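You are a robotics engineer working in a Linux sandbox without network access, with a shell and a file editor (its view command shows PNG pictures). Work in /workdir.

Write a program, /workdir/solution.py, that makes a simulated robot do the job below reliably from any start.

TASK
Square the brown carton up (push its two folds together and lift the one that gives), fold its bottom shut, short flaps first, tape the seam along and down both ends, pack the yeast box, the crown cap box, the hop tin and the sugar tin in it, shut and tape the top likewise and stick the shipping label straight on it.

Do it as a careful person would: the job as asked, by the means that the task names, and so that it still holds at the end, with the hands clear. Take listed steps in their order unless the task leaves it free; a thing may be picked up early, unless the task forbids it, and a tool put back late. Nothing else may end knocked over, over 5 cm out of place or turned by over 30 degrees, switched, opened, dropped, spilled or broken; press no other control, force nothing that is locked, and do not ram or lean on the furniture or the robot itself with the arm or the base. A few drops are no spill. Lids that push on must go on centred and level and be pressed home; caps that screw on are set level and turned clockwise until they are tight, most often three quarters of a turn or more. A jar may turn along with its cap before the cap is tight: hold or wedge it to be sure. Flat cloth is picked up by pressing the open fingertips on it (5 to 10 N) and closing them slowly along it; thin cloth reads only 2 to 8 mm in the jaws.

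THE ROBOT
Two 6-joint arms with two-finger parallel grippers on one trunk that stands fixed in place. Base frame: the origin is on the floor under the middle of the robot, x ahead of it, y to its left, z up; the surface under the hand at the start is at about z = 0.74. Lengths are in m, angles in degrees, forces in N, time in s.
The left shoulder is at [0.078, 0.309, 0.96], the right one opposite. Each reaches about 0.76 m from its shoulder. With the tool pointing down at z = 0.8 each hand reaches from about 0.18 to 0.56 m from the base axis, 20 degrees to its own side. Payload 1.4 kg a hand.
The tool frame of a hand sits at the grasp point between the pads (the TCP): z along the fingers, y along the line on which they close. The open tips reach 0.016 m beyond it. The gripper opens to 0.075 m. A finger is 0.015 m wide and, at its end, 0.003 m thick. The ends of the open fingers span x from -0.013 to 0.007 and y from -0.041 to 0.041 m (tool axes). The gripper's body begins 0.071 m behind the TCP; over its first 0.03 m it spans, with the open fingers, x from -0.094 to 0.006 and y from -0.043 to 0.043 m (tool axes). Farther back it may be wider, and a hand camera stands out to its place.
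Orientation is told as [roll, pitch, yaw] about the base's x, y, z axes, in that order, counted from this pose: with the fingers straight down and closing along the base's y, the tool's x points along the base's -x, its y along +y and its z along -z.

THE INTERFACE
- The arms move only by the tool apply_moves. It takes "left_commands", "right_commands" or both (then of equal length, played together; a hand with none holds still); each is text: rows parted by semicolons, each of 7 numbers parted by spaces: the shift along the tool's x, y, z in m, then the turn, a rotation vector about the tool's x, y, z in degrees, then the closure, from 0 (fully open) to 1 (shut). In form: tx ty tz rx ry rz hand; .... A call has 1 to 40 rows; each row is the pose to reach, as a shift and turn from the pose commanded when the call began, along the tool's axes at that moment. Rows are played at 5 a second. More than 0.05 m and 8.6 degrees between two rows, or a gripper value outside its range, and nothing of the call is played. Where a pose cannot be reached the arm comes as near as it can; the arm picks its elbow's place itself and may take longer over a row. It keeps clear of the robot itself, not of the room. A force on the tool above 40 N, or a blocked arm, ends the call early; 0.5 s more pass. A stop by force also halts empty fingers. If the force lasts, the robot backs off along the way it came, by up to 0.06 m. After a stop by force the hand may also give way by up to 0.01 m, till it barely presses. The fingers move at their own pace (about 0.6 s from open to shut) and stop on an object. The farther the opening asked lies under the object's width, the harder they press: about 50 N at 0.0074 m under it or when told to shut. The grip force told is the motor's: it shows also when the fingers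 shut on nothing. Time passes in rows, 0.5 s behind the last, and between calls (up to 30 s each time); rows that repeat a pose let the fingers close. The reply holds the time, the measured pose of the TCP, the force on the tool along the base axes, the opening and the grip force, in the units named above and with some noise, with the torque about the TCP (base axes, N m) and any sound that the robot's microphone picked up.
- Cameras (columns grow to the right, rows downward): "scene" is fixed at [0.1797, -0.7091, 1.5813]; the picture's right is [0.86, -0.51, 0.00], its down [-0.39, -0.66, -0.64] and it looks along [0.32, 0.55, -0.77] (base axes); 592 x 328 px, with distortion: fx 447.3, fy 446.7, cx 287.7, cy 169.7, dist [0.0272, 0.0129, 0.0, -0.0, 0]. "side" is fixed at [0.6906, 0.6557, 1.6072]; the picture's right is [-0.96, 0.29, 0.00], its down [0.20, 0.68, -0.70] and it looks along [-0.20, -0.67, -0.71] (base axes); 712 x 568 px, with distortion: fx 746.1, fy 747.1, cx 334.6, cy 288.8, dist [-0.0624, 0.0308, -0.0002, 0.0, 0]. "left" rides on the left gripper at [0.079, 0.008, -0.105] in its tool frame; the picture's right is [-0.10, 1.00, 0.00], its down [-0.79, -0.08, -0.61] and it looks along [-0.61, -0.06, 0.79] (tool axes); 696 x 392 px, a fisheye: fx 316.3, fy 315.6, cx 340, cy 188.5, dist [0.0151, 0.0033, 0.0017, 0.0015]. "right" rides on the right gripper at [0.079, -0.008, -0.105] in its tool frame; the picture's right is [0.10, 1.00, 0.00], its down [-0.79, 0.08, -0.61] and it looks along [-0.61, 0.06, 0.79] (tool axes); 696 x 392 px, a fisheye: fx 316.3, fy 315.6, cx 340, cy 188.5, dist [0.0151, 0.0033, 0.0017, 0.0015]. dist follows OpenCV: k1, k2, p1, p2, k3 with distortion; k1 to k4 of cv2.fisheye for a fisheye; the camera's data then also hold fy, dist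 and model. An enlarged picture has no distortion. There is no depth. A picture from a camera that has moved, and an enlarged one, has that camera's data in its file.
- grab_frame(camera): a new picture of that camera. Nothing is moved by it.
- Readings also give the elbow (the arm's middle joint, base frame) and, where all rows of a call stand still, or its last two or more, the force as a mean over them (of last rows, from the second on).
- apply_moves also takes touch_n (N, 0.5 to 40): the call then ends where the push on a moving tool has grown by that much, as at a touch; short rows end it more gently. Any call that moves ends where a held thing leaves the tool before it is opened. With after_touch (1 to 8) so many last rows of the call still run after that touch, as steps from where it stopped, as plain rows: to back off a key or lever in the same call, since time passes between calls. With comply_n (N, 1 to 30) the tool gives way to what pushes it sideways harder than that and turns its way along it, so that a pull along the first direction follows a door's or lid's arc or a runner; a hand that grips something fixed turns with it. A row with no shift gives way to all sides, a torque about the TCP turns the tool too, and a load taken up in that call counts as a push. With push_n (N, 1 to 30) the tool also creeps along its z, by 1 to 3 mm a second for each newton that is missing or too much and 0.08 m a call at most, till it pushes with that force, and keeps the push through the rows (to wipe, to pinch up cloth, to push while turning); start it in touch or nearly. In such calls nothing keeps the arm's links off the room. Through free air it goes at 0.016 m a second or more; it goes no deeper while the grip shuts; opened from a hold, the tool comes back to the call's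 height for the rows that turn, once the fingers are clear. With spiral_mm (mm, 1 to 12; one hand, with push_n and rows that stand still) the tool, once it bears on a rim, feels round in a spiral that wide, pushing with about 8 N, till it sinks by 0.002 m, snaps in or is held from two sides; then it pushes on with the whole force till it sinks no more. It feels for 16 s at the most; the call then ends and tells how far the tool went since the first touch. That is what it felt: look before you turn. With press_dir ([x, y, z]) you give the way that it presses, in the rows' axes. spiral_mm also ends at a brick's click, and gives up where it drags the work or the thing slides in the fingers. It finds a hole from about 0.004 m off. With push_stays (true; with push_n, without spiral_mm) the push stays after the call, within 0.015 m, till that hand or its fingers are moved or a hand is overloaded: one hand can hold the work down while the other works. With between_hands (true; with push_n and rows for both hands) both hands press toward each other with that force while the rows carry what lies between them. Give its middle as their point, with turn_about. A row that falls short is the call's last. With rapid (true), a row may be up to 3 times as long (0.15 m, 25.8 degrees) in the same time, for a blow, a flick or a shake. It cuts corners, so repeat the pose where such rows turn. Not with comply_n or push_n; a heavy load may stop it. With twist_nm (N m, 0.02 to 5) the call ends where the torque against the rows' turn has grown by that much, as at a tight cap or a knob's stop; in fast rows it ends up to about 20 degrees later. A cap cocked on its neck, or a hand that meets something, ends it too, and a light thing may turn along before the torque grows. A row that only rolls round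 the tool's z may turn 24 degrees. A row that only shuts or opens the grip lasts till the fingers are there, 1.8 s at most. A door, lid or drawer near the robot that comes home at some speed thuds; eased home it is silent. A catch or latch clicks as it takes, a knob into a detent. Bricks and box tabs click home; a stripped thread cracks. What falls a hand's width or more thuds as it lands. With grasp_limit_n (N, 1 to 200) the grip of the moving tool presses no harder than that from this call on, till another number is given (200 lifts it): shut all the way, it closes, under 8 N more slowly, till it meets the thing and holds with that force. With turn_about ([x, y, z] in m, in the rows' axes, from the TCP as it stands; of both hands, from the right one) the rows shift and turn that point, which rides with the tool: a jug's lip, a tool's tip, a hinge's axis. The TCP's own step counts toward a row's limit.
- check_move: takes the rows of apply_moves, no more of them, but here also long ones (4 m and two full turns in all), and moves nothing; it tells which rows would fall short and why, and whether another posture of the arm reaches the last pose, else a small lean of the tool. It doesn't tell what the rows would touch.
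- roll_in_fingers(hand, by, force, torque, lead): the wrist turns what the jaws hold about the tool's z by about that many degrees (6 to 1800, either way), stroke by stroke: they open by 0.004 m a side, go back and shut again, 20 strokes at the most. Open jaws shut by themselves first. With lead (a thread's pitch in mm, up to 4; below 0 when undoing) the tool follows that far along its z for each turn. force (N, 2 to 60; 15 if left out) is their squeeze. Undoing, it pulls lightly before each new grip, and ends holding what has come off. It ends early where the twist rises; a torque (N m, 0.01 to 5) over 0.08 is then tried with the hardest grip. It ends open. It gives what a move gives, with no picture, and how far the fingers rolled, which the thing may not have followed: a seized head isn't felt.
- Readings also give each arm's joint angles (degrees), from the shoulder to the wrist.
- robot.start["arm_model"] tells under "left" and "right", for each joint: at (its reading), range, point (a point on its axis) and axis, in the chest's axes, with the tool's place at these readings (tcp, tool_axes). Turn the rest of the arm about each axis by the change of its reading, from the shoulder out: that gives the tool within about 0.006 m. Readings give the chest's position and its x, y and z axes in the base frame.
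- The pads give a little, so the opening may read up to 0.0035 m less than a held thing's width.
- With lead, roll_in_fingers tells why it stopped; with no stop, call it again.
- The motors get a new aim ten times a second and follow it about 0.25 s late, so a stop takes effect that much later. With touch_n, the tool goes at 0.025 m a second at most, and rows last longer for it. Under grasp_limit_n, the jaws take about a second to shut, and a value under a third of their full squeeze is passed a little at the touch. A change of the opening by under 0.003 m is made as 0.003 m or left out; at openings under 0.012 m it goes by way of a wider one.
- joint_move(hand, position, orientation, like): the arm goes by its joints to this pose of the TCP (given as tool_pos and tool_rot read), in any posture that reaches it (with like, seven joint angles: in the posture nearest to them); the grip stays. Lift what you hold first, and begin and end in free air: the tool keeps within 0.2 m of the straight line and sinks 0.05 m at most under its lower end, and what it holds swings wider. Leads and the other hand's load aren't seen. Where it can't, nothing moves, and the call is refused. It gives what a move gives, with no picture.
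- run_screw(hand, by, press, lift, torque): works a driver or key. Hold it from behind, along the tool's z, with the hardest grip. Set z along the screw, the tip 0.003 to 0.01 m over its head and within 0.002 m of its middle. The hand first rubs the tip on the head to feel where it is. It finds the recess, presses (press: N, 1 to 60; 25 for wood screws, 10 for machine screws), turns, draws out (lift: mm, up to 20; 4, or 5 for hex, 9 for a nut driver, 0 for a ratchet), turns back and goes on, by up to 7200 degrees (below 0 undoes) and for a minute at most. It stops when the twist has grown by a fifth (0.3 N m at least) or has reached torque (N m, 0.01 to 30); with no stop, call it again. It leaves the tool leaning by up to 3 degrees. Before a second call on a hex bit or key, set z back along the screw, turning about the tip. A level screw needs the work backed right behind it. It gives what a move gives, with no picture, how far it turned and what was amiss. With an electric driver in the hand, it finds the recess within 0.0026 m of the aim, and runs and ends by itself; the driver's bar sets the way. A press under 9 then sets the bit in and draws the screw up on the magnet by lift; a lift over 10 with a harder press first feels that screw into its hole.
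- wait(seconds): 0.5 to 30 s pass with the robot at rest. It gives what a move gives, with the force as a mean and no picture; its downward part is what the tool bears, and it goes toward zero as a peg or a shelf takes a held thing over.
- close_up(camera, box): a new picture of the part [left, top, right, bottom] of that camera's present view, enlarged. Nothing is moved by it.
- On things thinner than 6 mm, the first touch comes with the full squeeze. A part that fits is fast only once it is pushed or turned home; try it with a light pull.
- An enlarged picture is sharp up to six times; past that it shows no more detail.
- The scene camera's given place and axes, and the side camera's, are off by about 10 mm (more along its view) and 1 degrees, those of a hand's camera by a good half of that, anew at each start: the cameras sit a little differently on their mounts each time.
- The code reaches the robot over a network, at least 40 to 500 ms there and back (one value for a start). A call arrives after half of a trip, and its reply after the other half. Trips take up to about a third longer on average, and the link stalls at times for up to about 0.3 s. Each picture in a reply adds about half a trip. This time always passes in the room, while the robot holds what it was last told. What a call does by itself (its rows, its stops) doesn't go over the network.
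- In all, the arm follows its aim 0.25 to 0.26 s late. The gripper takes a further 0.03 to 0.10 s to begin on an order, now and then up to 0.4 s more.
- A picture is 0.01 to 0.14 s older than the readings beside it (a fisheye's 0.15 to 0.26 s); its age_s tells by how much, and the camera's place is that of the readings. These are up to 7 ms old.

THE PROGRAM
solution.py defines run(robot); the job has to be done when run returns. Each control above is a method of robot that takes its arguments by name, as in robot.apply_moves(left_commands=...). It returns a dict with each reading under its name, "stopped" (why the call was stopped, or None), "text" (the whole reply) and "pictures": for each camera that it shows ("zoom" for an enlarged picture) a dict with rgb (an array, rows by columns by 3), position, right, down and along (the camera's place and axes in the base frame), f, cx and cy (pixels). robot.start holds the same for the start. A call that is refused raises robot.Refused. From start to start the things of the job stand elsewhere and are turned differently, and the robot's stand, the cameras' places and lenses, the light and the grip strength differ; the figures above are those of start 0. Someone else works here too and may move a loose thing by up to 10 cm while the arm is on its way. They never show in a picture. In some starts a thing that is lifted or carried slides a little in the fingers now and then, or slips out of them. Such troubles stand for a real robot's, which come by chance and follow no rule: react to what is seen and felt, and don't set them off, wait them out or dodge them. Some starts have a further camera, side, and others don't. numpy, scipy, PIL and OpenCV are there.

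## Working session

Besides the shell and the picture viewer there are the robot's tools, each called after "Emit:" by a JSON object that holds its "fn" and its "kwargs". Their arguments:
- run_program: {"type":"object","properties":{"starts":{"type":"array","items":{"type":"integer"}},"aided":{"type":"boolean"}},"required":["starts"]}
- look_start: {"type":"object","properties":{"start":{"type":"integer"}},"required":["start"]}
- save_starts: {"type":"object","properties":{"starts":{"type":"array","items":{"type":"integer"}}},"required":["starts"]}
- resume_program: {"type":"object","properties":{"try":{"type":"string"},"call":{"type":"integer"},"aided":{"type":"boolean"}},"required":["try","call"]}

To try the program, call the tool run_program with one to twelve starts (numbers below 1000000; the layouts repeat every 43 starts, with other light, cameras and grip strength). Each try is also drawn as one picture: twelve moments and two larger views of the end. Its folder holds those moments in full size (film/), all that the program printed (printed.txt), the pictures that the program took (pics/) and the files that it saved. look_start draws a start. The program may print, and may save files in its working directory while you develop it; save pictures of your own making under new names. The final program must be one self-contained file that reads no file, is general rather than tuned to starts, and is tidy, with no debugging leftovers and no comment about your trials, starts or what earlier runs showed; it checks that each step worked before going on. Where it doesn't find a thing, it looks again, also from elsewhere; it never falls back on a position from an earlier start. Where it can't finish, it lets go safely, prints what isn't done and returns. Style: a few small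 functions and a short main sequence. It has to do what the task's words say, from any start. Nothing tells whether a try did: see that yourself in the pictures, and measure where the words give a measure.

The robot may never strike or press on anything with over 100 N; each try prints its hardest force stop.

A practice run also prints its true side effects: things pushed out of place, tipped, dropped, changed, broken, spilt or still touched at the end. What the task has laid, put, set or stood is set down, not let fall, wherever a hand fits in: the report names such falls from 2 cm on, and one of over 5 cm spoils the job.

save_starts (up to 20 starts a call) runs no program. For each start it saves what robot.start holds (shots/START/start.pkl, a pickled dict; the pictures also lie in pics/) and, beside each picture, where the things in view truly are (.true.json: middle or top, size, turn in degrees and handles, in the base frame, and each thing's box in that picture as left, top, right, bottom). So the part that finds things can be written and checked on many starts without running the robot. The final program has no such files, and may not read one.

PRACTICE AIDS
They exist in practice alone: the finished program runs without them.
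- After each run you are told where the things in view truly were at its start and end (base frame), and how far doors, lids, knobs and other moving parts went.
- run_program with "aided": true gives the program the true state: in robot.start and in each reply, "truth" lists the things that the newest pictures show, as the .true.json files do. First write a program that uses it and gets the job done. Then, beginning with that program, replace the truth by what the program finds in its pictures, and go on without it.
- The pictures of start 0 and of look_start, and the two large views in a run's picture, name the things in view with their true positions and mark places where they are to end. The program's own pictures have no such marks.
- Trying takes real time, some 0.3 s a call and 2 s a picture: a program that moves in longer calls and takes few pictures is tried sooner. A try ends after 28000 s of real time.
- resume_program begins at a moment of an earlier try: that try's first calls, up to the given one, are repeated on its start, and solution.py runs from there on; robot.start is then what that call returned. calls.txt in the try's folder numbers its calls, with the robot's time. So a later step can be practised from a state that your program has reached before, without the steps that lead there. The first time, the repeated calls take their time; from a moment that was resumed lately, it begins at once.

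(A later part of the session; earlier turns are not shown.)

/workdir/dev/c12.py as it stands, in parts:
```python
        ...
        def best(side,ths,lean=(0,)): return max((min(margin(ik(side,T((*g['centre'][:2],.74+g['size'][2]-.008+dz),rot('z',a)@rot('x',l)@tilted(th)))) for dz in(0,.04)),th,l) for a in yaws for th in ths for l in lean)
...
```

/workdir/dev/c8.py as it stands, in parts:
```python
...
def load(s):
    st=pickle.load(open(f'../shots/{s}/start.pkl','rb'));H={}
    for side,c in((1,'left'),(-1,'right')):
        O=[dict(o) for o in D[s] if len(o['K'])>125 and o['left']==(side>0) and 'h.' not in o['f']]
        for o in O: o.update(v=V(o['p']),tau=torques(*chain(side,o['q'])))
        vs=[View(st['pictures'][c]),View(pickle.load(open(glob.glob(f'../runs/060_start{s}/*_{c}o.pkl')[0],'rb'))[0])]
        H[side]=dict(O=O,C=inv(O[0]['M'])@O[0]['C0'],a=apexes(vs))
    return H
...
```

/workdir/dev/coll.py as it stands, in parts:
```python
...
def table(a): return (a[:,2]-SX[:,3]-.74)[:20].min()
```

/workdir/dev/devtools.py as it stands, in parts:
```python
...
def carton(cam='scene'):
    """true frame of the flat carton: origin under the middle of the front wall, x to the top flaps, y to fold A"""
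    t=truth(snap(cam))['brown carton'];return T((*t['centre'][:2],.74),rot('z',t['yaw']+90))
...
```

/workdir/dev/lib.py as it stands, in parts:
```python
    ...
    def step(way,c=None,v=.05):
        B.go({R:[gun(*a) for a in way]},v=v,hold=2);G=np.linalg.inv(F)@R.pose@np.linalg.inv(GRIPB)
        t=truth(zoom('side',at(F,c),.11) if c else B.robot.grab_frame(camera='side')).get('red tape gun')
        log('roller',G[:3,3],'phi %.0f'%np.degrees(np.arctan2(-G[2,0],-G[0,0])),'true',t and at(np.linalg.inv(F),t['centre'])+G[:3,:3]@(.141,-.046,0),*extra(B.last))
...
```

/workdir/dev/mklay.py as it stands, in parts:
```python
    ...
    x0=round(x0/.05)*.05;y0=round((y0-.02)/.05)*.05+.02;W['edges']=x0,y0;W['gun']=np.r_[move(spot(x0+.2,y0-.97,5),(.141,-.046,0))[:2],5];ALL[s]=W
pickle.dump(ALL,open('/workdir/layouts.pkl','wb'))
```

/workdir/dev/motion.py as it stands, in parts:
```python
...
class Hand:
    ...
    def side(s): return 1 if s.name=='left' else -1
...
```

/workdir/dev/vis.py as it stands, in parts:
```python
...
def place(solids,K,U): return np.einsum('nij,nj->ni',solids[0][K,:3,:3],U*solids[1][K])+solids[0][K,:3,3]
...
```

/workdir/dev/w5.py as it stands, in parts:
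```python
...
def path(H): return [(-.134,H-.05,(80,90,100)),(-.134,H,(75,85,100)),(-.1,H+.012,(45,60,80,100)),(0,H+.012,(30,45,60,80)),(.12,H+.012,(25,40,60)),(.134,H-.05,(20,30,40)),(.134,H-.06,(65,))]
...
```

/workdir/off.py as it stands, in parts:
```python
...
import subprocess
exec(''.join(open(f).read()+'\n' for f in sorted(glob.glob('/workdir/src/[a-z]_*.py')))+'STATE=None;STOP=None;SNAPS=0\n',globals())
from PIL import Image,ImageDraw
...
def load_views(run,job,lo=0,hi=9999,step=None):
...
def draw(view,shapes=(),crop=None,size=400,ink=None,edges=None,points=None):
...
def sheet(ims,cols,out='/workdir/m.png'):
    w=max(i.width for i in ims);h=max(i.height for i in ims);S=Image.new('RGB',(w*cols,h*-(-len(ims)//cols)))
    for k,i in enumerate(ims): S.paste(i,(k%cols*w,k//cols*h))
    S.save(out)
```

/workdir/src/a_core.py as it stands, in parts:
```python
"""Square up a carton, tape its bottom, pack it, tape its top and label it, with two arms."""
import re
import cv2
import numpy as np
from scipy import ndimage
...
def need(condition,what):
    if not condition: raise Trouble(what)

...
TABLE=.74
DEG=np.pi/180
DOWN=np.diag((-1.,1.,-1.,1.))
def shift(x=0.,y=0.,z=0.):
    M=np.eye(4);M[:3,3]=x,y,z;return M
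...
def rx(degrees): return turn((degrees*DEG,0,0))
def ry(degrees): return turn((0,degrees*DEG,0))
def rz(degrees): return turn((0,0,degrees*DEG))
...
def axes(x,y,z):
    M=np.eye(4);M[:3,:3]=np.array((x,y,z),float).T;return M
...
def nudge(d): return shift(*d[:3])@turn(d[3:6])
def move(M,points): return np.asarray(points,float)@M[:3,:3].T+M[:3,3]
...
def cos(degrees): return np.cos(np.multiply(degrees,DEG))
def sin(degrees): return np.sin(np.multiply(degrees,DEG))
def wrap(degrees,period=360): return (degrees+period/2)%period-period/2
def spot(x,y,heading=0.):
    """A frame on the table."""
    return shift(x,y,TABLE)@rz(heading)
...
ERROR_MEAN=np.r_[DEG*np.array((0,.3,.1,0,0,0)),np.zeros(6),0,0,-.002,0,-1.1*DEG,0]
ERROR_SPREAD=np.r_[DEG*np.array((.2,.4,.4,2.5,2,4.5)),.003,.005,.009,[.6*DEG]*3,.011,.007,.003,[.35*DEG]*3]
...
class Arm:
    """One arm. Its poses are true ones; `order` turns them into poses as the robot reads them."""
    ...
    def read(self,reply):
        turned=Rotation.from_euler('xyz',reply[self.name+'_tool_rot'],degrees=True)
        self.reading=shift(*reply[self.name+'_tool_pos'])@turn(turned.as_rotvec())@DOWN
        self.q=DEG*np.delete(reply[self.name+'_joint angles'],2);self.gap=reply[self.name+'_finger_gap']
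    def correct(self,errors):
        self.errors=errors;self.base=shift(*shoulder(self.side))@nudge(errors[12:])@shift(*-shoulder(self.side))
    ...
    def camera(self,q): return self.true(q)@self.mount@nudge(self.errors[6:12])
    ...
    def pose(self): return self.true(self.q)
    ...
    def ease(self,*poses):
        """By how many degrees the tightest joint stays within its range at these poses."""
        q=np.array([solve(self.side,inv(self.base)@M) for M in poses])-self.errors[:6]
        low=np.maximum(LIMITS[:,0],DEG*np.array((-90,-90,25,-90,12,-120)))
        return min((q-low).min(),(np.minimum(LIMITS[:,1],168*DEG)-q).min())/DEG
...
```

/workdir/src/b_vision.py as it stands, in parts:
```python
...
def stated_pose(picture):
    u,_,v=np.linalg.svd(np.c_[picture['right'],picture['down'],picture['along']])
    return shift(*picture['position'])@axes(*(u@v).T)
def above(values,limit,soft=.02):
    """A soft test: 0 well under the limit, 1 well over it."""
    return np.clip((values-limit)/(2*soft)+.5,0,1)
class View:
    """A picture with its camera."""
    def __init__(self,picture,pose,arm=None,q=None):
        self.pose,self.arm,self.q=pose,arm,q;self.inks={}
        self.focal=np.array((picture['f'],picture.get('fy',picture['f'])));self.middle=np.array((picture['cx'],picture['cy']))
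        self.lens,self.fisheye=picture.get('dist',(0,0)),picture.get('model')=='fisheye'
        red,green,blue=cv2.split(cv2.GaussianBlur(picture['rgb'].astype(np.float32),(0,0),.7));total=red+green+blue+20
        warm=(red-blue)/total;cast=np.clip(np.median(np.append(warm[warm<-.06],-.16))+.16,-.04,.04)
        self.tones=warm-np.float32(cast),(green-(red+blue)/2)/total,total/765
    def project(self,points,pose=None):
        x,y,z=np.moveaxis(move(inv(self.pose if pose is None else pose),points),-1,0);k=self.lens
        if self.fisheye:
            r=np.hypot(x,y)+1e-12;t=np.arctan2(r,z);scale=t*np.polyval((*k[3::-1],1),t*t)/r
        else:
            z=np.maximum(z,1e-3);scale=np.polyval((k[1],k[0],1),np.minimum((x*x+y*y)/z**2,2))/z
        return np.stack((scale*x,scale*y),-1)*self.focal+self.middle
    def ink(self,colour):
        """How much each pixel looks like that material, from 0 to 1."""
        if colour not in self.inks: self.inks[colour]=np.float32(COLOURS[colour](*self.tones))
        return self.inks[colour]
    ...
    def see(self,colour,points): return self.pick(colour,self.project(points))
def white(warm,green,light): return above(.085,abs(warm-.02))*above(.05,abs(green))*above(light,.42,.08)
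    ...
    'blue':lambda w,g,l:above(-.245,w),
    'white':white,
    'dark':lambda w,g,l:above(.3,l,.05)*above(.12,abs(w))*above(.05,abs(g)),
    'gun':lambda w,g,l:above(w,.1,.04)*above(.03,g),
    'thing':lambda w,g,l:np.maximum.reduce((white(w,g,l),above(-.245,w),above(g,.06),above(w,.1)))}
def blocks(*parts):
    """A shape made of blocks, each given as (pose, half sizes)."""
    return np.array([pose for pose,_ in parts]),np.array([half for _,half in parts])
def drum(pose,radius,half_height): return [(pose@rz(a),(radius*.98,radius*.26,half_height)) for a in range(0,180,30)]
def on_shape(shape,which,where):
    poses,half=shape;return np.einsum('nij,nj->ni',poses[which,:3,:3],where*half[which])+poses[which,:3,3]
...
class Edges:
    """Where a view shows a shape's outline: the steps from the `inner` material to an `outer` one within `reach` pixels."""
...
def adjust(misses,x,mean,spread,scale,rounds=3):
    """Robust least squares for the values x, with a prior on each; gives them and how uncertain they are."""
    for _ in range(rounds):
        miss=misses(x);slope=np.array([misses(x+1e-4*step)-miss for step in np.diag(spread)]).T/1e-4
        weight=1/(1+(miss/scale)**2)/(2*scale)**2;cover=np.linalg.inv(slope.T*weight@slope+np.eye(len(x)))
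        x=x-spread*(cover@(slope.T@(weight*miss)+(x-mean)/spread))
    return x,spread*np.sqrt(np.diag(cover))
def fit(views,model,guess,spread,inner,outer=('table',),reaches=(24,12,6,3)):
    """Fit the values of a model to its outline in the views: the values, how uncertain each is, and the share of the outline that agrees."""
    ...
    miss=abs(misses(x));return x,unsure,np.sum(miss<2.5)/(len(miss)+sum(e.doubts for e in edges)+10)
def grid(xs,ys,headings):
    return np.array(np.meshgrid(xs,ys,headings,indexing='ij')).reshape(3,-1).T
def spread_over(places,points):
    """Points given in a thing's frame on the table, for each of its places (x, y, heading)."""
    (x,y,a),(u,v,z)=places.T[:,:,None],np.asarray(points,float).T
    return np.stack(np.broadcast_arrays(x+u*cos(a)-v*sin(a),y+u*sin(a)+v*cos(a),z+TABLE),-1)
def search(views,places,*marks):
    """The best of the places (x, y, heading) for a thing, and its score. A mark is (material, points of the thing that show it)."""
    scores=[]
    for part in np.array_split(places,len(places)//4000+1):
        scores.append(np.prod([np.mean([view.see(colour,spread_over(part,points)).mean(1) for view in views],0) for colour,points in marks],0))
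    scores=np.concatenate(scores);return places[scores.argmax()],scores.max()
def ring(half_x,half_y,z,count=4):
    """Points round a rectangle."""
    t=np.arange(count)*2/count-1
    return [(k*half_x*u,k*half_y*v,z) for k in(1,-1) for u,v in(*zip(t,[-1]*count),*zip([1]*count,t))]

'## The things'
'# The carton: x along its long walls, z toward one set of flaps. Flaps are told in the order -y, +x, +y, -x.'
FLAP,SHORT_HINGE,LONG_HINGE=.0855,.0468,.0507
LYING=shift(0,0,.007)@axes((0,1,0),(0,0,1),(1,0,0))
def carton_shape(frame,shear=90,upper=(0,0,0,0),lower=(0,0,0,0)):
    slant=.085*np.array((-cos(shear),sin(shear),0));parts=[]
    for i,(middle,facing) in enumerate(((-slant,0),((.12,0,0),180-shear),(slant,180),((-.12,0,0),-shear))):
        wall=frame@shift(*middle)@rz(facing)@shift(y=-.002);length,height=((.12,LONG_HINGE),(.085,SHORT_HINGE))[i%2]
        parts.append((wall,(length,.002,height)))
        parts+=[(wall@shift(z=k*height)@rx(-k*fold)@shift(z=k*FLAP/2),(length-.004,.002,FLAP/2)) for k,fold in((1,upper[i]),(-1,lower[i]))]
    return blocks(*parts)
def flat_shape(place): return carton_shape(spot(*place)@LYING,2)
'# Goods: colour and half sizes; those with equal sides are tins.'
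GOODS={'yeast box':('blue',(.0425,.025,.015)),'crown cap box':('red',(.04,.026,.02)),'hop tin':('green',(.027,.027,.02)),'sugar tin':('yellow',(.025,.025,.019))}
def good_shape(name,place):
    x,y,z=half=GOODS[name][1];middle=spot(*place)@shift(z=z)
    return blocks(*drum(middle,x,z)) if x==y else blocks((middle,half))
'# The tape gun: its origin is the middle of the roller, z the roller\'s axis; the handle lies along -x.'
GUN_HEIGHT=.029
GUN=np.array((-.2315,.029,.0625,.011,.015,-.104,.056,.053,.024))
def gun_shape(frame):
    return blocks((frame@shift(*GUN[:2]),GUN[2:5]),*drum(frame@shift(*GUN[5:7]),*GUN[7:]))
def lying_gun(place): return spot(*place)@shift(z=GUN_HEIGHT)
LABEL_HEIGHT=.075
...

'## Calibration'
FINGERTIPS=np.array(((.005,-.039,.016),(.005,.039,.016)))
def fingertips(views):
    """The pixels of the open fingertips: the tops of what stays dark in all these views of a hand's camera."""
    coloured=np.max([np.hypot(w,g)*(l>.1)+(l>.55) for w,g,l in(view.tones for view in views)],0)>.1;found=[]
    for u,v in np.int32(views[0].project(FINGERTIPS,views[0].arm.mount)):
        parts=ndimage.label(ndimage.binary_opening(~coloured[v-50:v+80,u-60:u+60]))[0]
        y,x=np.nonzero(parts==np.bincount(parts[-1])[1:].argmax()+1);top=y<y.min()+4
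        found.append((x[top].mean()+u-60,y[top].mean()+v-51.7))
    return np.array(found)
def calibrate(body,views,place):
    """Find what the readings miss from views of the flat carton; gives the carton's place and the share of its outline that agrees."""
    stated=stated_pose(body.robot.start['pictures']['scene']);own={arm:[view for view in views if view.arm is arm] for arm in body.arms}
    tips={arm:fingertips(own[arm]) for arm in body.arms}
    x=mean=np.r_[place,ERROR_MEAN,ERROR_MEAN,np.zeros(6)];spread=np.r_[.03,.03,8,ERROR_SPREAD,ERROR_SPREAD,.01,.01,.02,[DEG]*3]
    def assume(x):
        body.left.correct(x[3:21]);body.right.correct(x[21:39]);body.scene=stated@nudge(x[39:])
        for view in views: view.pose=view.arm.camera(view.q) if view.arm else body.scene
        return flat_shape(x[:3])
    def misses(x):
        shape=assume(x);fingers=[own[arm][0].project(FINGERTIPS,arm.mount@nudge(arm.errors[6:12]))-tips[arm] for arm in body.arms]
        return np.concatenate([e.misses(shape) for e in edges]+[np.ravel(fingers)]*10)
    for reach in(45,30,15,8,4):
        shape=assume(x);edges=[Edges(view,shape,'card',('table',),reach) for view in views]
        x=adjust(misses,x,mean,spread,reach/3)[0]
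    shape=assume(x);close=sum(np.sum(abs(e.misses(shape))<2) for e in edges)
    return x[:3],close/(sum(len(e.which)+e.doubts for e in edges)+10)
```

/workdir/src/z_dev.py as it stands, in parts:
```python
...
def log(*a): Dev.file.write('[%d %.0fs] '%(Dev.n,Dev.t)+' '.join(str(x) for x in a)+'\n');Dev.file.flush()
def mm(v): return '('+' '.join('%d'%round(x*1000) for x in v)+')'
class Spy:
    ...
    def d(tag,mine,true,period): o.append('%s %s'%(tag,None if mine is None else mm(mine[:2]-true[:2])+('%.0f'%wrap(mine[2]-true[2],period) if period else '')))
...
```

```bash
cd /workdir; python3 - <<'E'
s=open('src/b_vision.py').read()
a=s.index("def grid(xs,ys,headings)");b=s.index("'## Calibration'")
new='''def grid(xs,ys,headings):
    return np.array(np.meshgrid(xs,ys,headings,indexing='ij')).reshape(3,-1).T
def spread_over(places,points):
    """Points given in a thing's frame on the table, for each of its places (x, y, heading)."""
    (x,y,a),(u,v,z)=places.T[:,:,None],np.asarray(points,float).T
    return np.stack(np.broadcast_arrays(x+u*cos(a)-v*sin(a),y+u*sin(a)+v*cos(a),z+TABLE),-1)
def likeness(views,places,marks):
    """How well each place (x, y, heading) suits a thing. A mark is (material, points in the thing's frame that show it)."""
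    scores=[]
    for part in np.array_split(places,len(places)//4000+1):
        points=[spread_over(part,points) for _,points in marks]
        scores.append(np.mean([np.prod([view.see(mark[0],p).mean(1) for mark,p in zip(marks,points)],0)**.5 for view in views],0))
    return np.concatenate(scores)
def likeliest(views,places,marks,count=4):
    """A few distinct places that suit a thing best."""
    scores=likeness(views,places,marks);found=[]
    while len(found)<count and scores.max()>0:
        found.append(places[scores.argmax()]);scores[np.all(abs(places-found[-1])<(.025,.025,25),1)]=0
    return found
def ring(half_x,half_y,z,count=4):
    """Points round a rectangle."""
    t=np.arange(count)*2/count-1
    return [(k*half_x*u,k*half_y*v,z) for k in(1,-1) for u,v in(*zip(t,[-1]*count),*zip([1]*count,t))]
def table_edges(views):
    """The near and the far x of the free table top ahead of the robot, and the y of its left edge."""
    xs,ys=np.arange(.12,.9,.005),np.arange(-.2,.7,.005);points=spread_over(grid(xs,ys,0),[(0,0,0)]).reshape(len(xs),len(ys),3)
    blue,other=(np.sum([view.see(colour,points) for view in views],0) for colour in('table','room'))
    deep=xs[np.sum(blue[:,(ys>0)&(ys<.25)],1)>np.sum(other[:,(ys>0)&(ys<.25)],1)];band=(xs>deep[0]+.03)&(xs<deep[0]+.3)
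    beyond=(blue[band].sum(0)<other[band].sum(0))&(ys>.3)
    return deep[0],deep[-1],min(ys[beyond],default=ys[-1])

'## The things'
class Thing:
    """Something on the table. Its values are x, y, heading and whatever else its shape depends on."""
    inner,outer,reaches,spread,period='thing',('table',),(12,6,3),(.01,.01,12),360
    values=None
    @property
    def frame(self): return spot(*self.values[:3])
    def find(self,views,anywhere=False):
        """Measure it in the views, searching if it is not where it was; tells whether it was seen well."""
        def measure(guess):
            values,unsure,agree=fit(views,self.shape,guess,self.spread,self.inner,self.outer,self.reaches)
            agree*=unsure[:2].max()<.004 and unsure[2]<3
            return agree*likeness(views,values[None,:3],self.marks())[0],agree,values
        known=self.values is not None;found=[measure(self.values)] if known else []
        if not known or found[0][1]<.7 or found[0][0]<.03:
            near=np.arange(-.14,.141,.01);places=self.zone() if anywhere or not known else self.values[:3]+grid(near,near,self.turns)
            found+=[measure(np.r_[place,self.rest()]) for place in likeliest(views,places,self.marks())]
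        score,agree,values=max(found,key=lambda f:f[0],default=(0,0,None))
        if agree>.45 and score>.015: self.values=values
        return self.values is values and values is not None
    def rest(self): return ()
class Good(Thing):
    """A box or, if its sides are equal, a tin."""
    def __init__(self,name,colour,half):
        self.name,self.colour,self.half,self.tin=name,colour,half,half[0]==half[1]
        self.turns=[0] if self.tin else np.arange(-80,90,20);self.spread=(.01,.01,.01 if self.tin else 15);self.period=180
    def zone(self): return grid(np.arange(.18,.8,.012),np.arange(-.3,.6,.012),self.turns)
    def shape(self,values):
        middle=spot(*values)@shift(z=self.half[2])
        return blocks(*drum(middle,*self.half[1:])) if self.tin else blocks((middle,self.half))
    def marks(self):
        x,y,z=self.half;k=.7 if self.tin else .85
        return(self.colour,ring(k*x,k*y,z,2)+ring(k*x,k*y,2*z,2)),('thing',[(u*x,0,2*z) for u in(-.6,-.3,0,.3,.6)]),('table',ring(x+.015,y+.015,0,2))
class Gun(Thing):
    """The tape gun, lying on its side. Its origin is the middle of the roller, z the roller's axis; the handle lies along -x."""
    name,inner,reaches,spread,turns='tape gun','gun',(14,7,3),(.02,.02,10),np.arange(-30,31,10)
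    LYING,WEIGHT,MIDDLE=shift(z=.029),4.,(-.11,.04,0)
    def zone(self): return grid(np.arange(.35,.8,.015),np.arange(-.75,-.2,.015),np.arange(-40,110,10))
    def held(self,frame): return blocks((frame@shift(-.2315,.029),(.0625,.011,.015)),*drum(frame@shift(-.104,.056),.053,.024))
    def shape(self,values): return self.held(spot(*values)@self.LYING)
    def marks(self):
        roll=[(-.104+.044*cos(a),.056+.044*sin(a),.053) for a in range(0,360,45)]
        return('red',[(u,.029,.044) for u in np.linspace(-.28,-.18,6)]),('tape',roll),('red',[(-.104,.056,.055)])
class Label(Thing):
    """The label on its feeder; x points away from its free end."""
    name,inner,outer,turns='label','white',('dark','table'),np.arange(-30,31,10)
    HEIGHT=.075
    def zone(self): return grid(np.arange(.42,.9,.012),np.arange(-.6,-.1,.012),np.arange(-50,51,10))
    def shape(self,values): return blocks((spot(*values)@shift(z=self.HEIGHT),(.057,.038,.0002)))
    def feeder(self): return blocks((self.frame@shift(.027,0,self.HEIGHT/2),(.06,.06,self.HEIGHT/2)))
    def marks(self):
        rim=[(u,v,self.HEIGHT) for u in(-.015,.02,.055) for v in(-.048,.048)]+[(.07,v,self.HEIGHT) for v in(-.03,0,.03)]
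        return('white',ring(.048,.03,self.HEIGHT,3)),('dark',rim),('table',ring(.12,.1,0,3))
FLAP,SHORT_HINGE,LONG_HINGE=.0855,.0468,.0507
'# How the carton rests: the pose of its middle (x along the long walls, z toward the flaps being worked on) over its place on the table.'
FLAT=shift(z=.007)@axes((0,1,0),(0,0,1),(1,0,0))
BOTTOM_UP,ON_END,UPRIGHT=shift(z=.136),shift(z=.124)@ry(-90),shift(z=.053)
class Carton(Thing):
    """Its further values are the angle between its walls and the folds of the flaps being worked on, in the order -y, +x, +y, -x."""
    name,inner,outer,reaches,turns='carton','card',('table','room'),(28,14,7,3),np.arange(-30,31,7.5)
    stance,other_flaps=FLAT,0
    @property
    def spread(self): return(.02,.02,8,*[.01]*5) if self.stance is FLAT else(.02,.02,8,8,12,12,12,12)
    @property
    def height(self): return self.stance[2,3]+LONG_HINGE+.002
    def rest(self): return(2,0,0,0,0) if self.values is None else self.values[3:]
    def zone(self): return grid(np.arange(.25,.65,.02),np.arange(-.45,.3,.02),np.arange(-45,46,7.5)+(0 if self.values is None else self.values[2]))
    def shape(self,values):
        frame,shear=spot(*values[:3])@self.stance,values[3];slant=.085*np.array((-cos(shear),sin(shear),0));parts=[]
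        for i,(middle,facing) in enumerate(((-slant,0),((.12,0,0),180-shear),(slant,180),((-.12,0,0),-shear))):
            wall=frame@shift(*middle)@rz(facing)@shift(y=-.002);length,height=((.12,LONG_HINGE),(.085,SHORT_HINGE))[i%2]
            parts.append((wall,(length,.002,height)))
            parts+=[(wall@shift(z=k*height)@rx(-k*fold)@shift(z=k*FLAP/2),(length-.004,.002,FLAP/2)) for k,fold in((1,values[4+i]),(-1,self.other_flaps))]
        return blocks(*parts)
    def marks(self):
        poses,half=shape=self.shape(np.r_[0,0,0,self.rest()]);which=np.repeat(np.arange(12),2)
        card=on_shape(shape,which,np.tile(((.7,0,.6),(-.7,0,-.6)),(12,1)))-(0,0,TABLE)
        return('card',card),('table',ring(*abs(card[:,:2]).max(0)+.055,0))
    def hinge(self,i):
        """The frame on the hinge of flap i: it folds toward y."""
        return self.frame@self.stance@rz(90*i)@shift(0,*((-.087,LONG_HINGE),(-.122,SHORT_HINGE))[i%2])

'''
s=s[:a]+new+s[b:]
s=s.replace("""    'thing':lambda""","""    'room':lambda w,g,l:above(l,.16,.03)*np.maximum(above(.045,abs(w))*above(.04,abs(g)),above(w,0)*above(-.05,g,.01)),
    'thing':lambda""")
a=s.index("def calibrate(")
s=s[:a]+'''def calibrate(body,views,carton):
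    """Find what the readings miss, and where the flat carton lies, from views of it; gives the share of its outline that agrees."""
    stated=stated_pose(body.robot.start['pictures']['scene']);own={arm:[view for view in views if view.arm is arm] for arm in body.arms}
    tips={arm:fingertips(own[arm]) for arm in body.arms};place=likeliest(views,carton.zone(),carton.marks(),1)
    need(place,'the carton was not found')
    x=mean=np.r_[place[0],ERROR_MEAN,ERROR_MEAN,np.zeros(6)];spread=np.r_[.03,.03,8,ERROR_SPREAD,ERROR_SPREAD,.01,.01,.02,[DEG]*3]
    def assume(x):
        body.left.correct(x[3:21]);body.right.correct(x[21:39]);body.scene=stated@nudge(x[39:])
        for view in views: view.pose=view.arm.camera(view.q) if view.arm else body.scene
        carton.values=np.r_[x[:3],carton.rest()];return carton.shape(carton.values)
    def misses(x):
        shape=assume(x);fingers=[own[arm][0].project(FINGERTIPS,arm.mount@nudge(arm.errors[6:12]))-tips[arm] for arm in body.arms]
        return np.concatenate([e.misses(shape) for e in edges]+[np.ravel(fingers)]*10)
    for reach in(45,30,15,8,4):
        shape=assume(x);edges=[Edges(view,shape,'card',('table',),reach) for view in views]
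        x=adjust(misses,x,mean,spread,reach/3)[0]
    shape=assume(x);close=sum(np.sum(abs(e.misses(shape))<2) for e in edges)
    return close/(sum(len(e.which)+e.doubts for e in edges)+10)
'''
open('src/b_vision.py','w').write(s)
E
cat > src/c_survey.py <<'E'
'## Looking round'
'# Places (x, y, z) and turns (roll, pitch, yaw) of the left hand; the right hand mirrors them.'
SURVEY=((.27,.3,1.,0,-8,0),(.4,.3,.97,0,-10,0),(.36,.16,.89,-10,5,-25),(.33,.27,.89,-30,5,10),(.34,.28,.9,-15,-45,-75),(.31,.4,.9,20,-45,-60),(.27,.21,.9,35,-45,-45),(.27,.15,1.05,10,-15,-75))
def mirrored(arm,x,y,z,roll,pitch,yaw): return shift(x,arm.side*y,z)@rz(arm.side*yaw)@ry(pitch)@rx(arm.side*roll)@DOWN
class Job(Body):
    """The robot, and what it knows of the things on the table."""
    def __init__(self,robot):
        super().__init__(robot);self.carton,self.gun,self.label=Carton(),Gun(),Label()
        self.goods=[Good('yeast box','blue',(.0425,.025,.015)),Good('crown cap box','red',(.04,.026,.02)),Good('hop tin','green',(.027,.027,.02)),Good('sugar tin','yellow',(.025,.025,.019))]
E
cat > /tmp/a.py <<'E'
import sys;sys.path.insert(0,'/workdir')
from off import *
import off,time
_fit=off.fit
def f(*a,**k): r=_fit(*a,**k);print(' %.2f'%r[2],end='');return r
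off.fit=f
L=pickle.load(open('/workdir/layouts.pkl','rb'))
for s in(12,3,28,31,36):
    class Rb: start=pickle.load(open('/workdir/shots/%d/start.pkl'%s,'rb'))
    job=Job(Rb);V=load_views('062_start%d'%s,job);t=time.time();print('\n',s,calibrate(job,V,job.carton),job.carton.values[:3]-L[s]['flat'],np.array(table_edges([v for v in V if v.arm])),np.array(L[s]['edges']))
    for g in job.goods+[job.label,job.gun]:
        vs=[v for v in V if v.arm is not(job.right if g in job.goods else job.left)]
        ok=g.find(vs);print('  ',g.name,ok,ok and(g.values-L[s][g.name.replace('tape ','')],likeness(vs,g.values[None],g.marks())))
    print(time.time()-t)
E
python3 /tmp/a.py
```

```text
Traceback (most recent call last):
  File "/tmp/a.py", line 2, in <module>
    from off import *
  File "/workdir/off.py", line 5, in <module>
    exec(''.join(open(f).read()+'\n' for f in sorted(glob.glob('/workdir/src/[a-z]_*.py')))+'STATE=None;STOP=None;SNAPS=0\n',globals())
    ~~~~^^^^^^^^^^^^^^^^^^^^^^^^^^^^^^^^^^^^^^^^^^^^^^^^^^^^^^^^^^^^^^^^^^^^^^^^^^^^^^^^^^^^^^^^^^^^^^^^^^^^^^^^^^^^^^^^^^^^^^^^^^^^^^^
  File "<string>", line 421, in <module>
NameError: name 'survey' is not defined
```

```bash
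cd /workdir; cat >> src/c_survey.py <<'E'
def survey(job): pass
E
python3 /tmp/a.py; cat > /tmp/b.py <<'E'
import sys;sys.path.insert(0,'/workdir')
from off import *
import itertools
st=pickle.load(open('/workdir/shots/12/start.pkl','rb'));L=Arm('left',1,st);v=View(st['pictures']['left'],np.eye(4))
# free part of the picture
rgb=st['pictures']['left']['rgb'].astype(float);free=np.ones(rgb.shape[:2],np.float32);free[255:]=0
yy,xx=np.mgrid[:392,:696];free[(yy>140)&(abs(abs(xx-330)-110)<(yy-140)*.55)&(abs(xx-330)>85)]=0;free[np.hypot(xx-340,yy-188)>350]=0;v.inks['f']=free
P=np.concatenate([move(spot(x,y,h),ring(.124,.089,z,2)) for x,y,h in((.38,0,90),(.44,.03,167),(.44,-.03,167)) for z in(0,.1,.19,.27)])
o=[]
for x,y,z,r,p,w in itertools.product((.26,.3,.34,.38),(.22,.27,.32),(.98,1.03,1.08,1.13),(-10,0,10,20),(-45,-35,-25,-15),(-90,-75,-60,-45)):
    M=mirrored(L,x,y,z,r,p,w);e=L.ease(M)
    if e<6: continue
    v.pose=M@L.mount;o.append((v.see('f',P).mean().round(2),round(e),x,y,z,r,p,w))
o.sort(reverse=True)
for z in(.98,1.03,1.08,1.13): print(*[tuple(map(float,a)) for a in o if a[4]==z][:3])
E
python3 /tmp/b.py
```

```text
(0.9399999976158142, 12.0, 0.26, 0.32, 0.98, 0.0, -45.0, -60.0) (0.9300000071525574, 18.0, 0.3, 0.32, 0.98, 10.0, -45.0, -75.0) (0.9300000071525574, 7.0, 0.3, 0.32, 0.98, -10.0, -45.0, -60.0)
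(0.949999988079071, 9.0, 0.26, 0.32, 1.03, 20.0, -45.0, -75.0) (0.9399999976158142, 7.0, 0.3, 0.32, 1.03, 10.0, -45.0, -75.0) (0.9300000071525574, 10.0, 0.34, 0.32, 1.03, 20.0, -45.0, -90.0)
(0.9700000286102295, 13.0, 0.26, 0.27, 1.08, 20.0, -35.0, -75.0) (0.9300000071525574, 12.0, 0.34, 0.27, 1.08, 20.0, -35.0, -90.0) (0.9200000166893005, 21.0, 0.26, 0.22, 1.08, 20.0, -35.0, -75.0)
(0.9200000166893005, 7.0, 0.38, 0.32, 1.13, 20.0, -35.0, -75.0) (0.9200000166893005, 6.0, 0.3, 0.32, 1.13, 10.0, -35.0, -45.0) (0.9100000262260437, 14.0, 0.3, 0.27, 1.13, 20.0, -35.0, -60.0)Traceback (most recent call last):
  File "/tmp/a.py", line 10, in <module>
    job=Job(Rb);V=load_views('062_start%d'%s,job);t=time.time();print('\n',s,calibrate(job,V,job.carton),job.carton.values[:3]-L[s]['flat'],np.array(table_edges([v for v in V if v.arm])),np.array(L[s]['edges']))
                                                                                             ^^^^^^^^^^
AttributeError: 'Job' object has no attribute 'carton'
```

```bash
cd /workdir; cat > src/y_main.py <<'E'
'## The job'
STEPS=(('looking round',survey),)
def attempt(job,step):
    for _ in range(2):
        try: step(job);return True
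        except Trouble as trouble: log('TROUBLE',trouble)
def give_up(job,todo): pass
E
python3 /tmp/a.py
```

```text
 12 0.9959564541213064 [ 0.    -0.003 -0.379] [0.29 0.76 0.56] [0.3  0.52]
 0.75 0.39 0.30 0.30   yeast box True (array([  0.001,  -0.001, 179.391]), array([0.292], dtype=float32))
 0.12 0.13 0.12 0.13   crown cap box False False
 0.64 0.77 0.61 0.17   hop tin True (array([ 0.005, -0.004, 85.   ]), array([0.315], dtype=float32))
 0.90 0.09 0.90 0.07   sugar tin True (array([  0.003,  -0.003, -86.   ]), array([0.372], dtype=float32))
 0.09 0.19 0.12 0.05   label False False
 0.78 0.79 0.79 0.79   tape gun True (array([-0.002,  0.049, -0.274]), array([0.355], dtype=float32))
7.389865159988403

 3 0.9712556732223904 [0.006 0.002 0.296] [0.15 0.61 0.57] [0.15 0.57]
 0.54 0.48 0.16 0.17   yeast box True (array([   0.004,    0.001, -179.701]), array([0.129], dtype=float32))
 0.81 0.00 0.23 0.00   crown cap box True (array([0.005, 0.001, 0.098]), array([0.176], dtype=float32))
 0.81 0.21 0.53 0.05   hop tin True (array([   0.005,    0.002, -141.   ]), array([0.462], dtype=float32))
 0.67 0.29 0.07 0.63   sugar tin True (array([ 0.006,  0.003, 51.   ]), array([0.377], dtype=float32))
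 0.82 0.23 0.31 0.22   label True (array([0.007, 0.004, 0.203]), array([0.377], dtype=float32))
 0.76 0.73 0.72 0.75   tape gun True (array([0.007, 0.005, 0.033]), array([0.178], dtype=float32))
7.3987908363342285

 28 0.945679012345679 [ 0.008  0.001 -0.268] [0.34  0.815 0.41 ] [0.35 0.37]
 0.53 0.52 0.37 0.24   yeast box True (array([  0.01 ,  -0.   , 180.736]), array([0.27], dtype=float32))
 0.38 0.94 0.25 0.20   crown cap box True (array([ 0.006,  0.001, -1.037]), array([0.431], dtype=float32))
 0.84 0.05 0.12 0.81   hop tin True (array([ 0.008,  0.001, 89.   ]), array([0.497], dtype=float32))
 0.91 0.11 0.92 0.02   sugar tin True (array([  0.007,   0.001, -26.   ]), array([0.39], dtype=float32))
 0.57 0.41 0.32 0.33   label True (array([0.011, 0.006, 2.851]), array([0.237], dtype=float32))
 0.83 0.82 0.82 0.81   tape gun True (array([ 0.01 ,  0.053, -0.09 ]), array([0.381], dtype=float32))
7.409854173660278

 31 0.9933333333333333 [-0.005 -0.003  0.208] [0.235 0.68  0.46 ] [0.25 0.37]
 0.70 0.41 0.69 0.34   yeast box True (array([ -0.006,  -0.002, 179.913]), array([0.444], dtype=float32))
 0.97 0.96 0.26 0.17   crown cap box True (array([-0.006, -0.002,  0.581]), array([0.357], dtype=float32))
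 0.87 0.04 0.07 0.78   hop tin True (array([ -0.006,  -0.003, 126.   ]), array([0.441], dtype=float32))
 0.87 0.86 0.06 0.87   sugar tin True (array([  -0.005,   -0.002, -105.   ]), array([0.281], dtype=float32))
 0.85 0.85 0.85 0.06   label True (array([ 0.   , -0.002,  0.862]), array([0.389], dtype=float32))
 0.80 0.80 0.80 0.79   tape gun True (array([-0.006,  0.101,  0.286]), array([0.238], dtype=float32))
7.410229682922363

 36 0.9331662489557226 [-0.001  0.003  0.343] [0.24 0.71 0.38] [0.25 0.32]
 0.66 0.66 0.25 0.28   yeast box True (array([-0.003,  0.005,  0.183]), array([0.552], dtype=float32))
 0.89 0.41 0.86 0.45   crown cap box True (array([-0.002,  0.005, -1.27 ]), array([0.562], dtype=float32))
 0.64 0.20 0.56 0.64   hop tin True (array([  0.   ,   0.003, -76.   ]), array([0.378], dtype=float32))
 0.80 0.06 0.67 0.06   sugar tin True (array([ -0.002,   0.004, -14.   ]), array([0.4], dtype=float32))
 0.18 0.07 0.07 0.20   label False False
 0.88 0.88 0.87 0.86   tape gun True (array([-0.003,  0.055, -0.196]), array([0.202], dtype=float32))
7.204684257507324
```

```bash
cd /workdir; cat > /tmp/a.py <<'E'
import sys;sys.path.insert(0,'/workdir')
from off import *
L=pickle.load(open('/workdir/layouts.pkl','rb'));ims=[]
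for s in(12,36):
    class Rb: start=pickle.load(open('/workdir/shots/%d/start.pkl'%s,'rb'))
    job=Job(Rb);V=load_views('062_start%d'%s,job);calibrate(job,V,job.carton);d=job.carton.values[:3]-L[s]['flat'];d[2]=0
    for g in(job.goods[1],job.label)[s==36:]:
        vs=[v for v in V if v.arm is not(job.right if g in job.goods else job.left)];p=L[s][g.name]+d
        c=likeliest(vs,g.zone(),g.marks());print(g.name,c[0],likeness(vs,np.array(c+[p]),g.marks()),fit(vs,g.shape,p,g.spread,g.inner,g.outer,g.reaches))
        for q in(p,c[0]): print(np.array([[v.see(m,spread_over(q[None],P)).mean() for v in vs] for m,P in g.marks()]).round(1))
        if g is job.label: ims+=[draw(v,[g.shape(p),g.shape(c[0])],(np.r_[p[:2],.8],.2),300) for v in vs[:2]+vs[3:4]+vs[-1:]]
sheet(ims,4)
E
python3 /tmp/a.py
```

```text
crown cap box [0.24  0.036 0.   ] [0.316 0.302 0.296 0.259 0.205] (array([   0.387,    0.467, -154.59 ]), array([0.   , 0.   , 0.575]), np.float64(0.9047619047619048))
[[0.8 0.3 0.  0.8 0.  0.  0.  0.  0.1]
 [1.  0.4 0.  1.  0.  0.  0.  0.  0.5]
 [0.9 0.2 0.  0.6 0.  0.  0.  0.  0.1]]
[[0.8 0.  0.9 0.  0.2 0.  0.6 1.  0.9]
 [1.  0.  1.  0.  0.3 0.4 0.6 1.  1. ]
 [0.4 0.  0.4 0.4 0.4 0.4 0.4 0.4 0.4]]
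label [ 0.78  -0.108  0.   ] [0.187 0.181 0.179 0.176 0.011] (array([ 0.664, -0.281,  1.329]), array([0.001, 0.001, 1.663]), np.float64(0.3741721854304636))
[[1.  1.  1.  0.  0.1 1.  1.  0.5 1. ]
 [0.  0.  0.  1.  0.  0.  0.  0.  0. ]
 [0.5 0.5 0.3 0.3 0.2 0.4 0.6 0.2 0.4]]
[[0.3 0.1 0.  0.  0.5 0.5 0.4 0.5 0.8]
 [0.7 0.7 0.  0.9 0.3 0.6 0.1 0.2 0. ]
 [0.4 0.5 0.1 0.3 0.4 0.6 0.5 0.8 0.6]]
label [  0.792  -0.264 -10.   ] [0.293 0.282 0.266 0.245 0.191] (array([ 0.613, -0.477, -0.125]), array([0.001, 0.001, 0.964]), np.float64(0.5535714285714286))
[[0.  0.7 0.  0.  0.  1.  1.  0.  1. ]
 [1.  0.9 0.  0.  0.  0.2 0.  0.  0.9]
 [0.4 0.4 0.3 0.2 0.  0.4 0.4 0.  0.5]]
[[0.9 0.9 0.9 0.2 0.  0.7 1.  1.  1. ]
 [0.4 0.4 0.3 0.5 0.  0.6 0.3 0.2 0. ]
 [0.7 0.7 0.4 0.3 0.2 0.6 0.7 0.2 0.4]]
```

View /workdir/m.png

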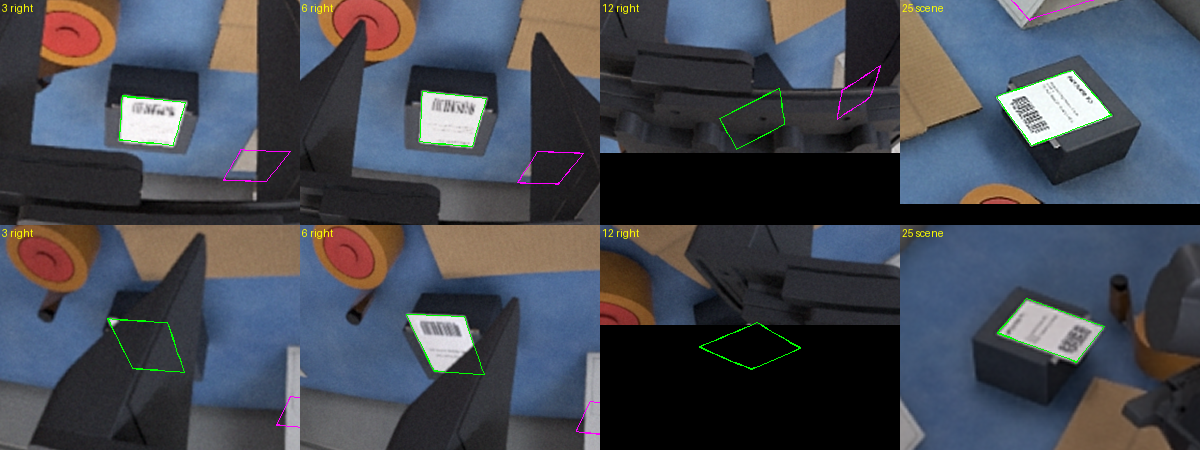

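```bash
cd /workdir; cat > /tmp/a.py <<'E'
import sys;sys.path.insert(0,'/workdir')
from off import *
L=pickle.load(open('/workdir/layouts.pkl','rb'));o=[]
for s in range(43):
    st=pickle.load(open('/workdir/shots/%d/start.pkl'%s,'rb'))
    V={k:View(p,stated_pose(p)) for k,p in st['pictures'].items()}
    x0,x1,y0=table_edges([V['scene'],V['side'],V['left']]);y0=round((y0-.01)/.05)*.05+.02;x0=L[s]['edges'][0] if s!=17 else .25
    L[s]['edges']=x0,x0+.47,y0;L[s]['gun']=np.r_[move(spot(x0+.2,y0-.97,5),(.141,-.046,0))[:2],5]
    for k in('scene','side','right'):
        v=V[k];w,g,l=v.tones;c=v.project(np.r_[L[s]['label'][:2],.815]);r=int(v.focal[0]*.09/np.linalg.norm(np.r_[L[s]['label'][:2],.815]-v.pose[:3,3]));u,t=c.astype(int)
        if not(r<u<l.shape[1]-r and r<t<l.shape[0]-r-(130 if k=='right' else 0)): continue
        P=[a[t-r:t+r,u-r:u+r] for a in(w,g,l)];n=(abs(P[0])<.08)&(abs(P[1])<.04);tb=np.median(l[v.ink('table')>.9])
        o.append((s,tb,*np.percentile(P[2][n],(25,50,93))))
pickle.dump(L,open('/workdir/layouts.pkl','wb'));print([round(L[s]['edges'][2],2) for s in range(43)])
o=np.array(o);o=o[o[:,4]>.4];print(len(o));print(np.percentile(o[:,1:],(0,5,25,50,75,95,100),axis=0));print(np.percentile(o[:,2:]/o[:,1:2],(0,5,25,50,75,95,100),axis=0))
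E
python3 /tmp/a.py
```

```text
[0.37, 0.37, 0.52, 0.57, 0.47, 0.47, 0.57, 0.52, 0.52, 0.32, 0.47, 0.47, 0.57, 0.42, 0.52, 0.52, 0.47, 0.47, 0.42, 0.42, 0.37, 0.37, 0.52, 0.52, 0.37, 0.42, 0.52, 0.42, 0.42, 0.52, 0.32, 0.47, 0.42, 0.57, 0.57, 0.32, 0.37, 0.42, 0.52, 0.32, 0.47, 0.42, 0.32]
85
[[0.326 0.109 0.179 0.488]
 [0.351 0.163 0.22  0.744]
 [0.389 0.26  0.39  0.854]
 [0.421 0.299 0.556 0.911]
 [0.446 0.324 0.64  0.971]
 [0.503 0.404 0.723 1.021]
 [0.582 0.496 0.786 1.025]]
[[0.325 0.426 0.839]
 [0.384 0.539 1.842]
 [0.671 0.947 2.1  ]
 [0.714 1.31  2.17 ]
 [0.765 1.5   2.258]
 [0.829 1.71  2.406]
 [1.329 1.845 2.452]]
```

```bash
cd /workdir; python3 - <<'E'
import pickle,numpy as np
L=pickle.load(open('layouts.pkl','rb'))
prev=[.32,.53,.52,.57,.455,.455,.555,.5,.51,.51,.45,.36,.52,.42,.505,.515,.45,.425,.41,.415,.515,.38,.5,.52,.37,.38,.52,.41,.39,.495,.5,.385,.455,.545,.525,.435,.325,.59,.505,.32,.445,.405,.36]
for s in range(43):
    y0=min(.57,max(L[s]['edges'][2],.37+.05*np.ceil((prev[s]-.385)/.05),.37)) if s not in(33,34) else .52;x0=L[s]['edges'][0];L[s]['edges']=x0,x0+.47,y0
    a=np.radians(5);L[s]['gun']=np.array((x0+.2+.141*np.cos(a)+.046*np.sin(a),y0-.97+.141*np.sin(a)-.046*np.cos(a),5))
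pickle.dump(L,open('layouts.pkl','wb'))
s=open('src/b_vision.py').read()
s=s.replace("""        warm=(red-blue)/total;cast=np.clip(np.median(np.append(warm[warm<-.06],-.16))+.16,-.04,.04)
        self.tones=warm-np.float32(cast),(green-(red+blue)/2)/total,total/765""","""        warm=(red-blue)/total;table=(warm<-.06)&(total>150)
        cast,exposure=np.median(np.append(warm[table],-.16))+.16,np.median(np.append(total[table],320))/.42
        self.tones=warm-np.float32(np.clip(cast,-.04,.04)),(green-(red+blue)/2)/total,total/np.float32(np.clip(exposure,550,1000))""")
s=s.replace("""    'white':white,
    'dark':lambda w,g,l:above(.3,l,.05)*above(.12,abs(w))*above(.05,abs(g)),
""","""    'paper':lambda w,g,l:white(w,g,l)*above(l,.6,.1),
    'grey':lambda w,g,l:above(.55,l,.1)*above(.08,abs(w))*above(.05,abs(g)),
""").replace("'label','white',('dark','table')","'label','paper',('grey','table')").replace("return('white',ring(.048,.03,self.HEIGHT,3)),('dark',rim)","return('paper',ring(.048,.03,self.HEIGHT,3)),('grey',rim)")
s=s.replace("def find(self,views,anywhere=False):","def find(self,views,table=None):").replace("places=self.zone() if anywhere or not known else self.values[:3]+grid(near,near,self.turns)","places=self.zone(table) if table else self.values[:3]+grid(near,near,self.turns)")
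s=s.replace("""    \"\"\"Measure it in the views, searching if it is not where it was; tells whether it was seen well.\"\"\"""","""    \"\"\"Measure it in the views; if it is not where it was, search near by or the whole table. Tells whether it was seen well.\"\"\"""")
s=s.replace("def zone(self): return grid(np.arange(.18,.8,.012),np.arange(-.3,.6,.012),self.turns)","def zone(self,table): return grid(np.arange(table.near+.01,table.far,.012),np.arange(-.3,table.left,.012),self.turns)")
s=s.replace("def zone(self): return grid(np.arange(.35,.8,.015),","def zone(self,table): return grid(np.arange(table.near+.05,table.far,.015),")
s=s.replace("def zone(self): return grid(np.arange(.42,.9,.012),","def zone(self,table): return grid(np.arange(table.near+.1,table.far+.1,.012),")
s=s.replace("def zone(self): return grid(np.arange(.25,.65,.02)","def zone(self,table=None): return grid(np.arange(.25,.65,.02)")
s=s.replace("    return deep[0],deep[-1],min(ys[beyond],default=ys[-1])","    return Table(deep[0],deep[-1],min(ys[beyond],default=ys[-1]))").replace("def table_edges(views):","Table=namedtuple('Table','near far left')\ndef table_edges(views):").replace("count=4):\n    \"\"\"A few","count=5):\n    \"\"\"A few")
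open('src/b_vision.py','w').write(s)
s=open('src/a_core.py').read();s=s.replace("import re\n","import re\nfrom collections import namedtuple\n");open('src/a_core.py','w').write(s)
E
cat > /tmp/a.py <<'E'
import sys;sys.path.insert(0,'/workdir')
from off import *
import off,time
_fit=off.fit
def f(*a,**k): r=_fit(*a,**k);print(' %.2f'%r[2],end='');return r
off.fit=f
L=pickle.load(open('/workdir/layouts.pkl','rb'))
for s in(12,3,28,31,36):
    class Rb: start=pickle.load(open('/workdir/shots/%d/start.pkl'%s,'rb'))
    job=Job(Rb);V=load_views('062_start%d'%s,job);a=calibrate(job,V,job.carton);d=job.carton.values[:3]-L[s]['flat'];T=table_edges([v for v in V if v.arm]);print(s,'%.2f'%a,d,np.array(T))
    for g in job.goods+[job.label,job.gun]:
        vs=[v for v in V if v.arm is not(job.right if g in job.goods else job.left)]
        ok=g.find(vs,T);print('  ',g.name,ok and(mm((g.values-L[s][g.name.replace('tape ','')]-d)[:2]),'%.0f %.2f'%(wrap(g.values[2]-L[s][g.name.replace('tape ','')][2],180),likeness(vs,g.values[None],g.marks())[0])))
E
python3 /tmp/a.py
```

```text
12 1.00 [ 0.    -0.003 -0.377] [0.29 0.76 0.56]
 0.75 0.34 0.30 0.30 0.29   yeast box ('(1 2)', '-1 0.28')
 0.90 0.90 0.26 0.07 0.28   crown cap box ('(2 0)', '0 0.21')
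 0.64 0.70 0.62 0.18 0.07   hop tin ('(4 -1)', '85 0.32')
 0.89 0.06 0.90 0.04 0.07   sugar tin ('(3 0)', '-86 0.37')
 0.83 0.36 0.34 0.82 0.83   label ('(0 0)', '-0 0.46')
 0.78 0.78 0.77 0.79 0.79   tape gun ('(-2 2)', '-0 0.36')
3 0.97 [0.006 0.002 0.301] [0.15 0.61 0.57]
 0.55 0.55 0.27 0.17 0.15   yeast box ('(-2 -1)', '-0 0.13')
 0.80 0.00 0.46 0.78 0.00   crown cap box ('(-1 -1)', '-1 0.17')
 0.82 0.08 0.54 0.16 0.07   hop tin ('(-1 0)', '39 0.46')
 0.68 0.68 0.06 0.04 0.06   sugar tin ('(0 1)', '51 0.38')
 0.83 0.44 0.33 0.44 0.18   label ('(1 2)', '0 0.46')
 0.75 0.72 0.22 0.18 0.75   tape gun ('(2 4)', '0 0.16')
28 0.95 [ 0.008  0.001 -0.267] [0.34  0.815 0.41 ]
 0.54 0.54 0.38 0.23 0.50   yeast box ('(1 -1)', '1 0.27')
 0.40 0.26 0.94 0.20 0.34   crown cap box ('(-2 0)', '-1 0.43')
 0.82 0.26 0.05 0.77 0.81   hop tin ('(-1 0)', '89 0.50')
 0.92 0.14 0.91 0.08 0.02   sugar tin ('(-1 1)', '-26 0.39')
 0.67 0.06 0.14 0.60 0.32   label ('(3 2)', '-0 0.36')
 0.82 0.82 0.82 0.82 0.57   tape gun ('(2 3)', '0 0.38')
31 0.99 [-0.005 -0.003  0.208] [0.235 0.68  0.46 ]
 0.71 0.38 0.69 0.33 0.28   yeast box ('(-1 1)', '-0 0.43')
 0.97 0.27 0.28 0.40 0.38   crown cap box ('(0 1)', '1 0.36')
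 0.88 0.60 0.78 0.04 0.62   hop tin ('(0 0)', '-54 0.44')
 0.86 0.88 0.86 0.06 0.03   sugar tin ('(0 1)', '75 0.28')
 0.86 0.85 0.81 0.38 0.24   label ('(4 2)', '1 0.46')
 0.81 0.81 0.81 0.81 0.81   tape gun ('(0 4)', '0 0.24')
36 0.94 [-0.001  0.003  0.334] [0.24 0.71 0.38]
 0.68 0.67 0.27 0.24 0.23   yeast box ('(-2 2)', '0 0.55')
 0.90 0.43 0.84 0.42 0.92   crown cap box ('(-1 1)', '1 0.57')
 0.64 0.18 0.59 0.64 0.62   hop tin ('(1 1)', '-76 0.38')
 0.80 0.04 0.77 0.05 0.03   sugar tin ('(-1 2)', '-14 0.41')
 0.08 0.18 0.21 0.08 0.71   label ('(0 -1)', '-0 0.26')
 0.88 0.88 0.87 0.87 0.86   tape gun ('(-2 2)', '-0 0.20')
```

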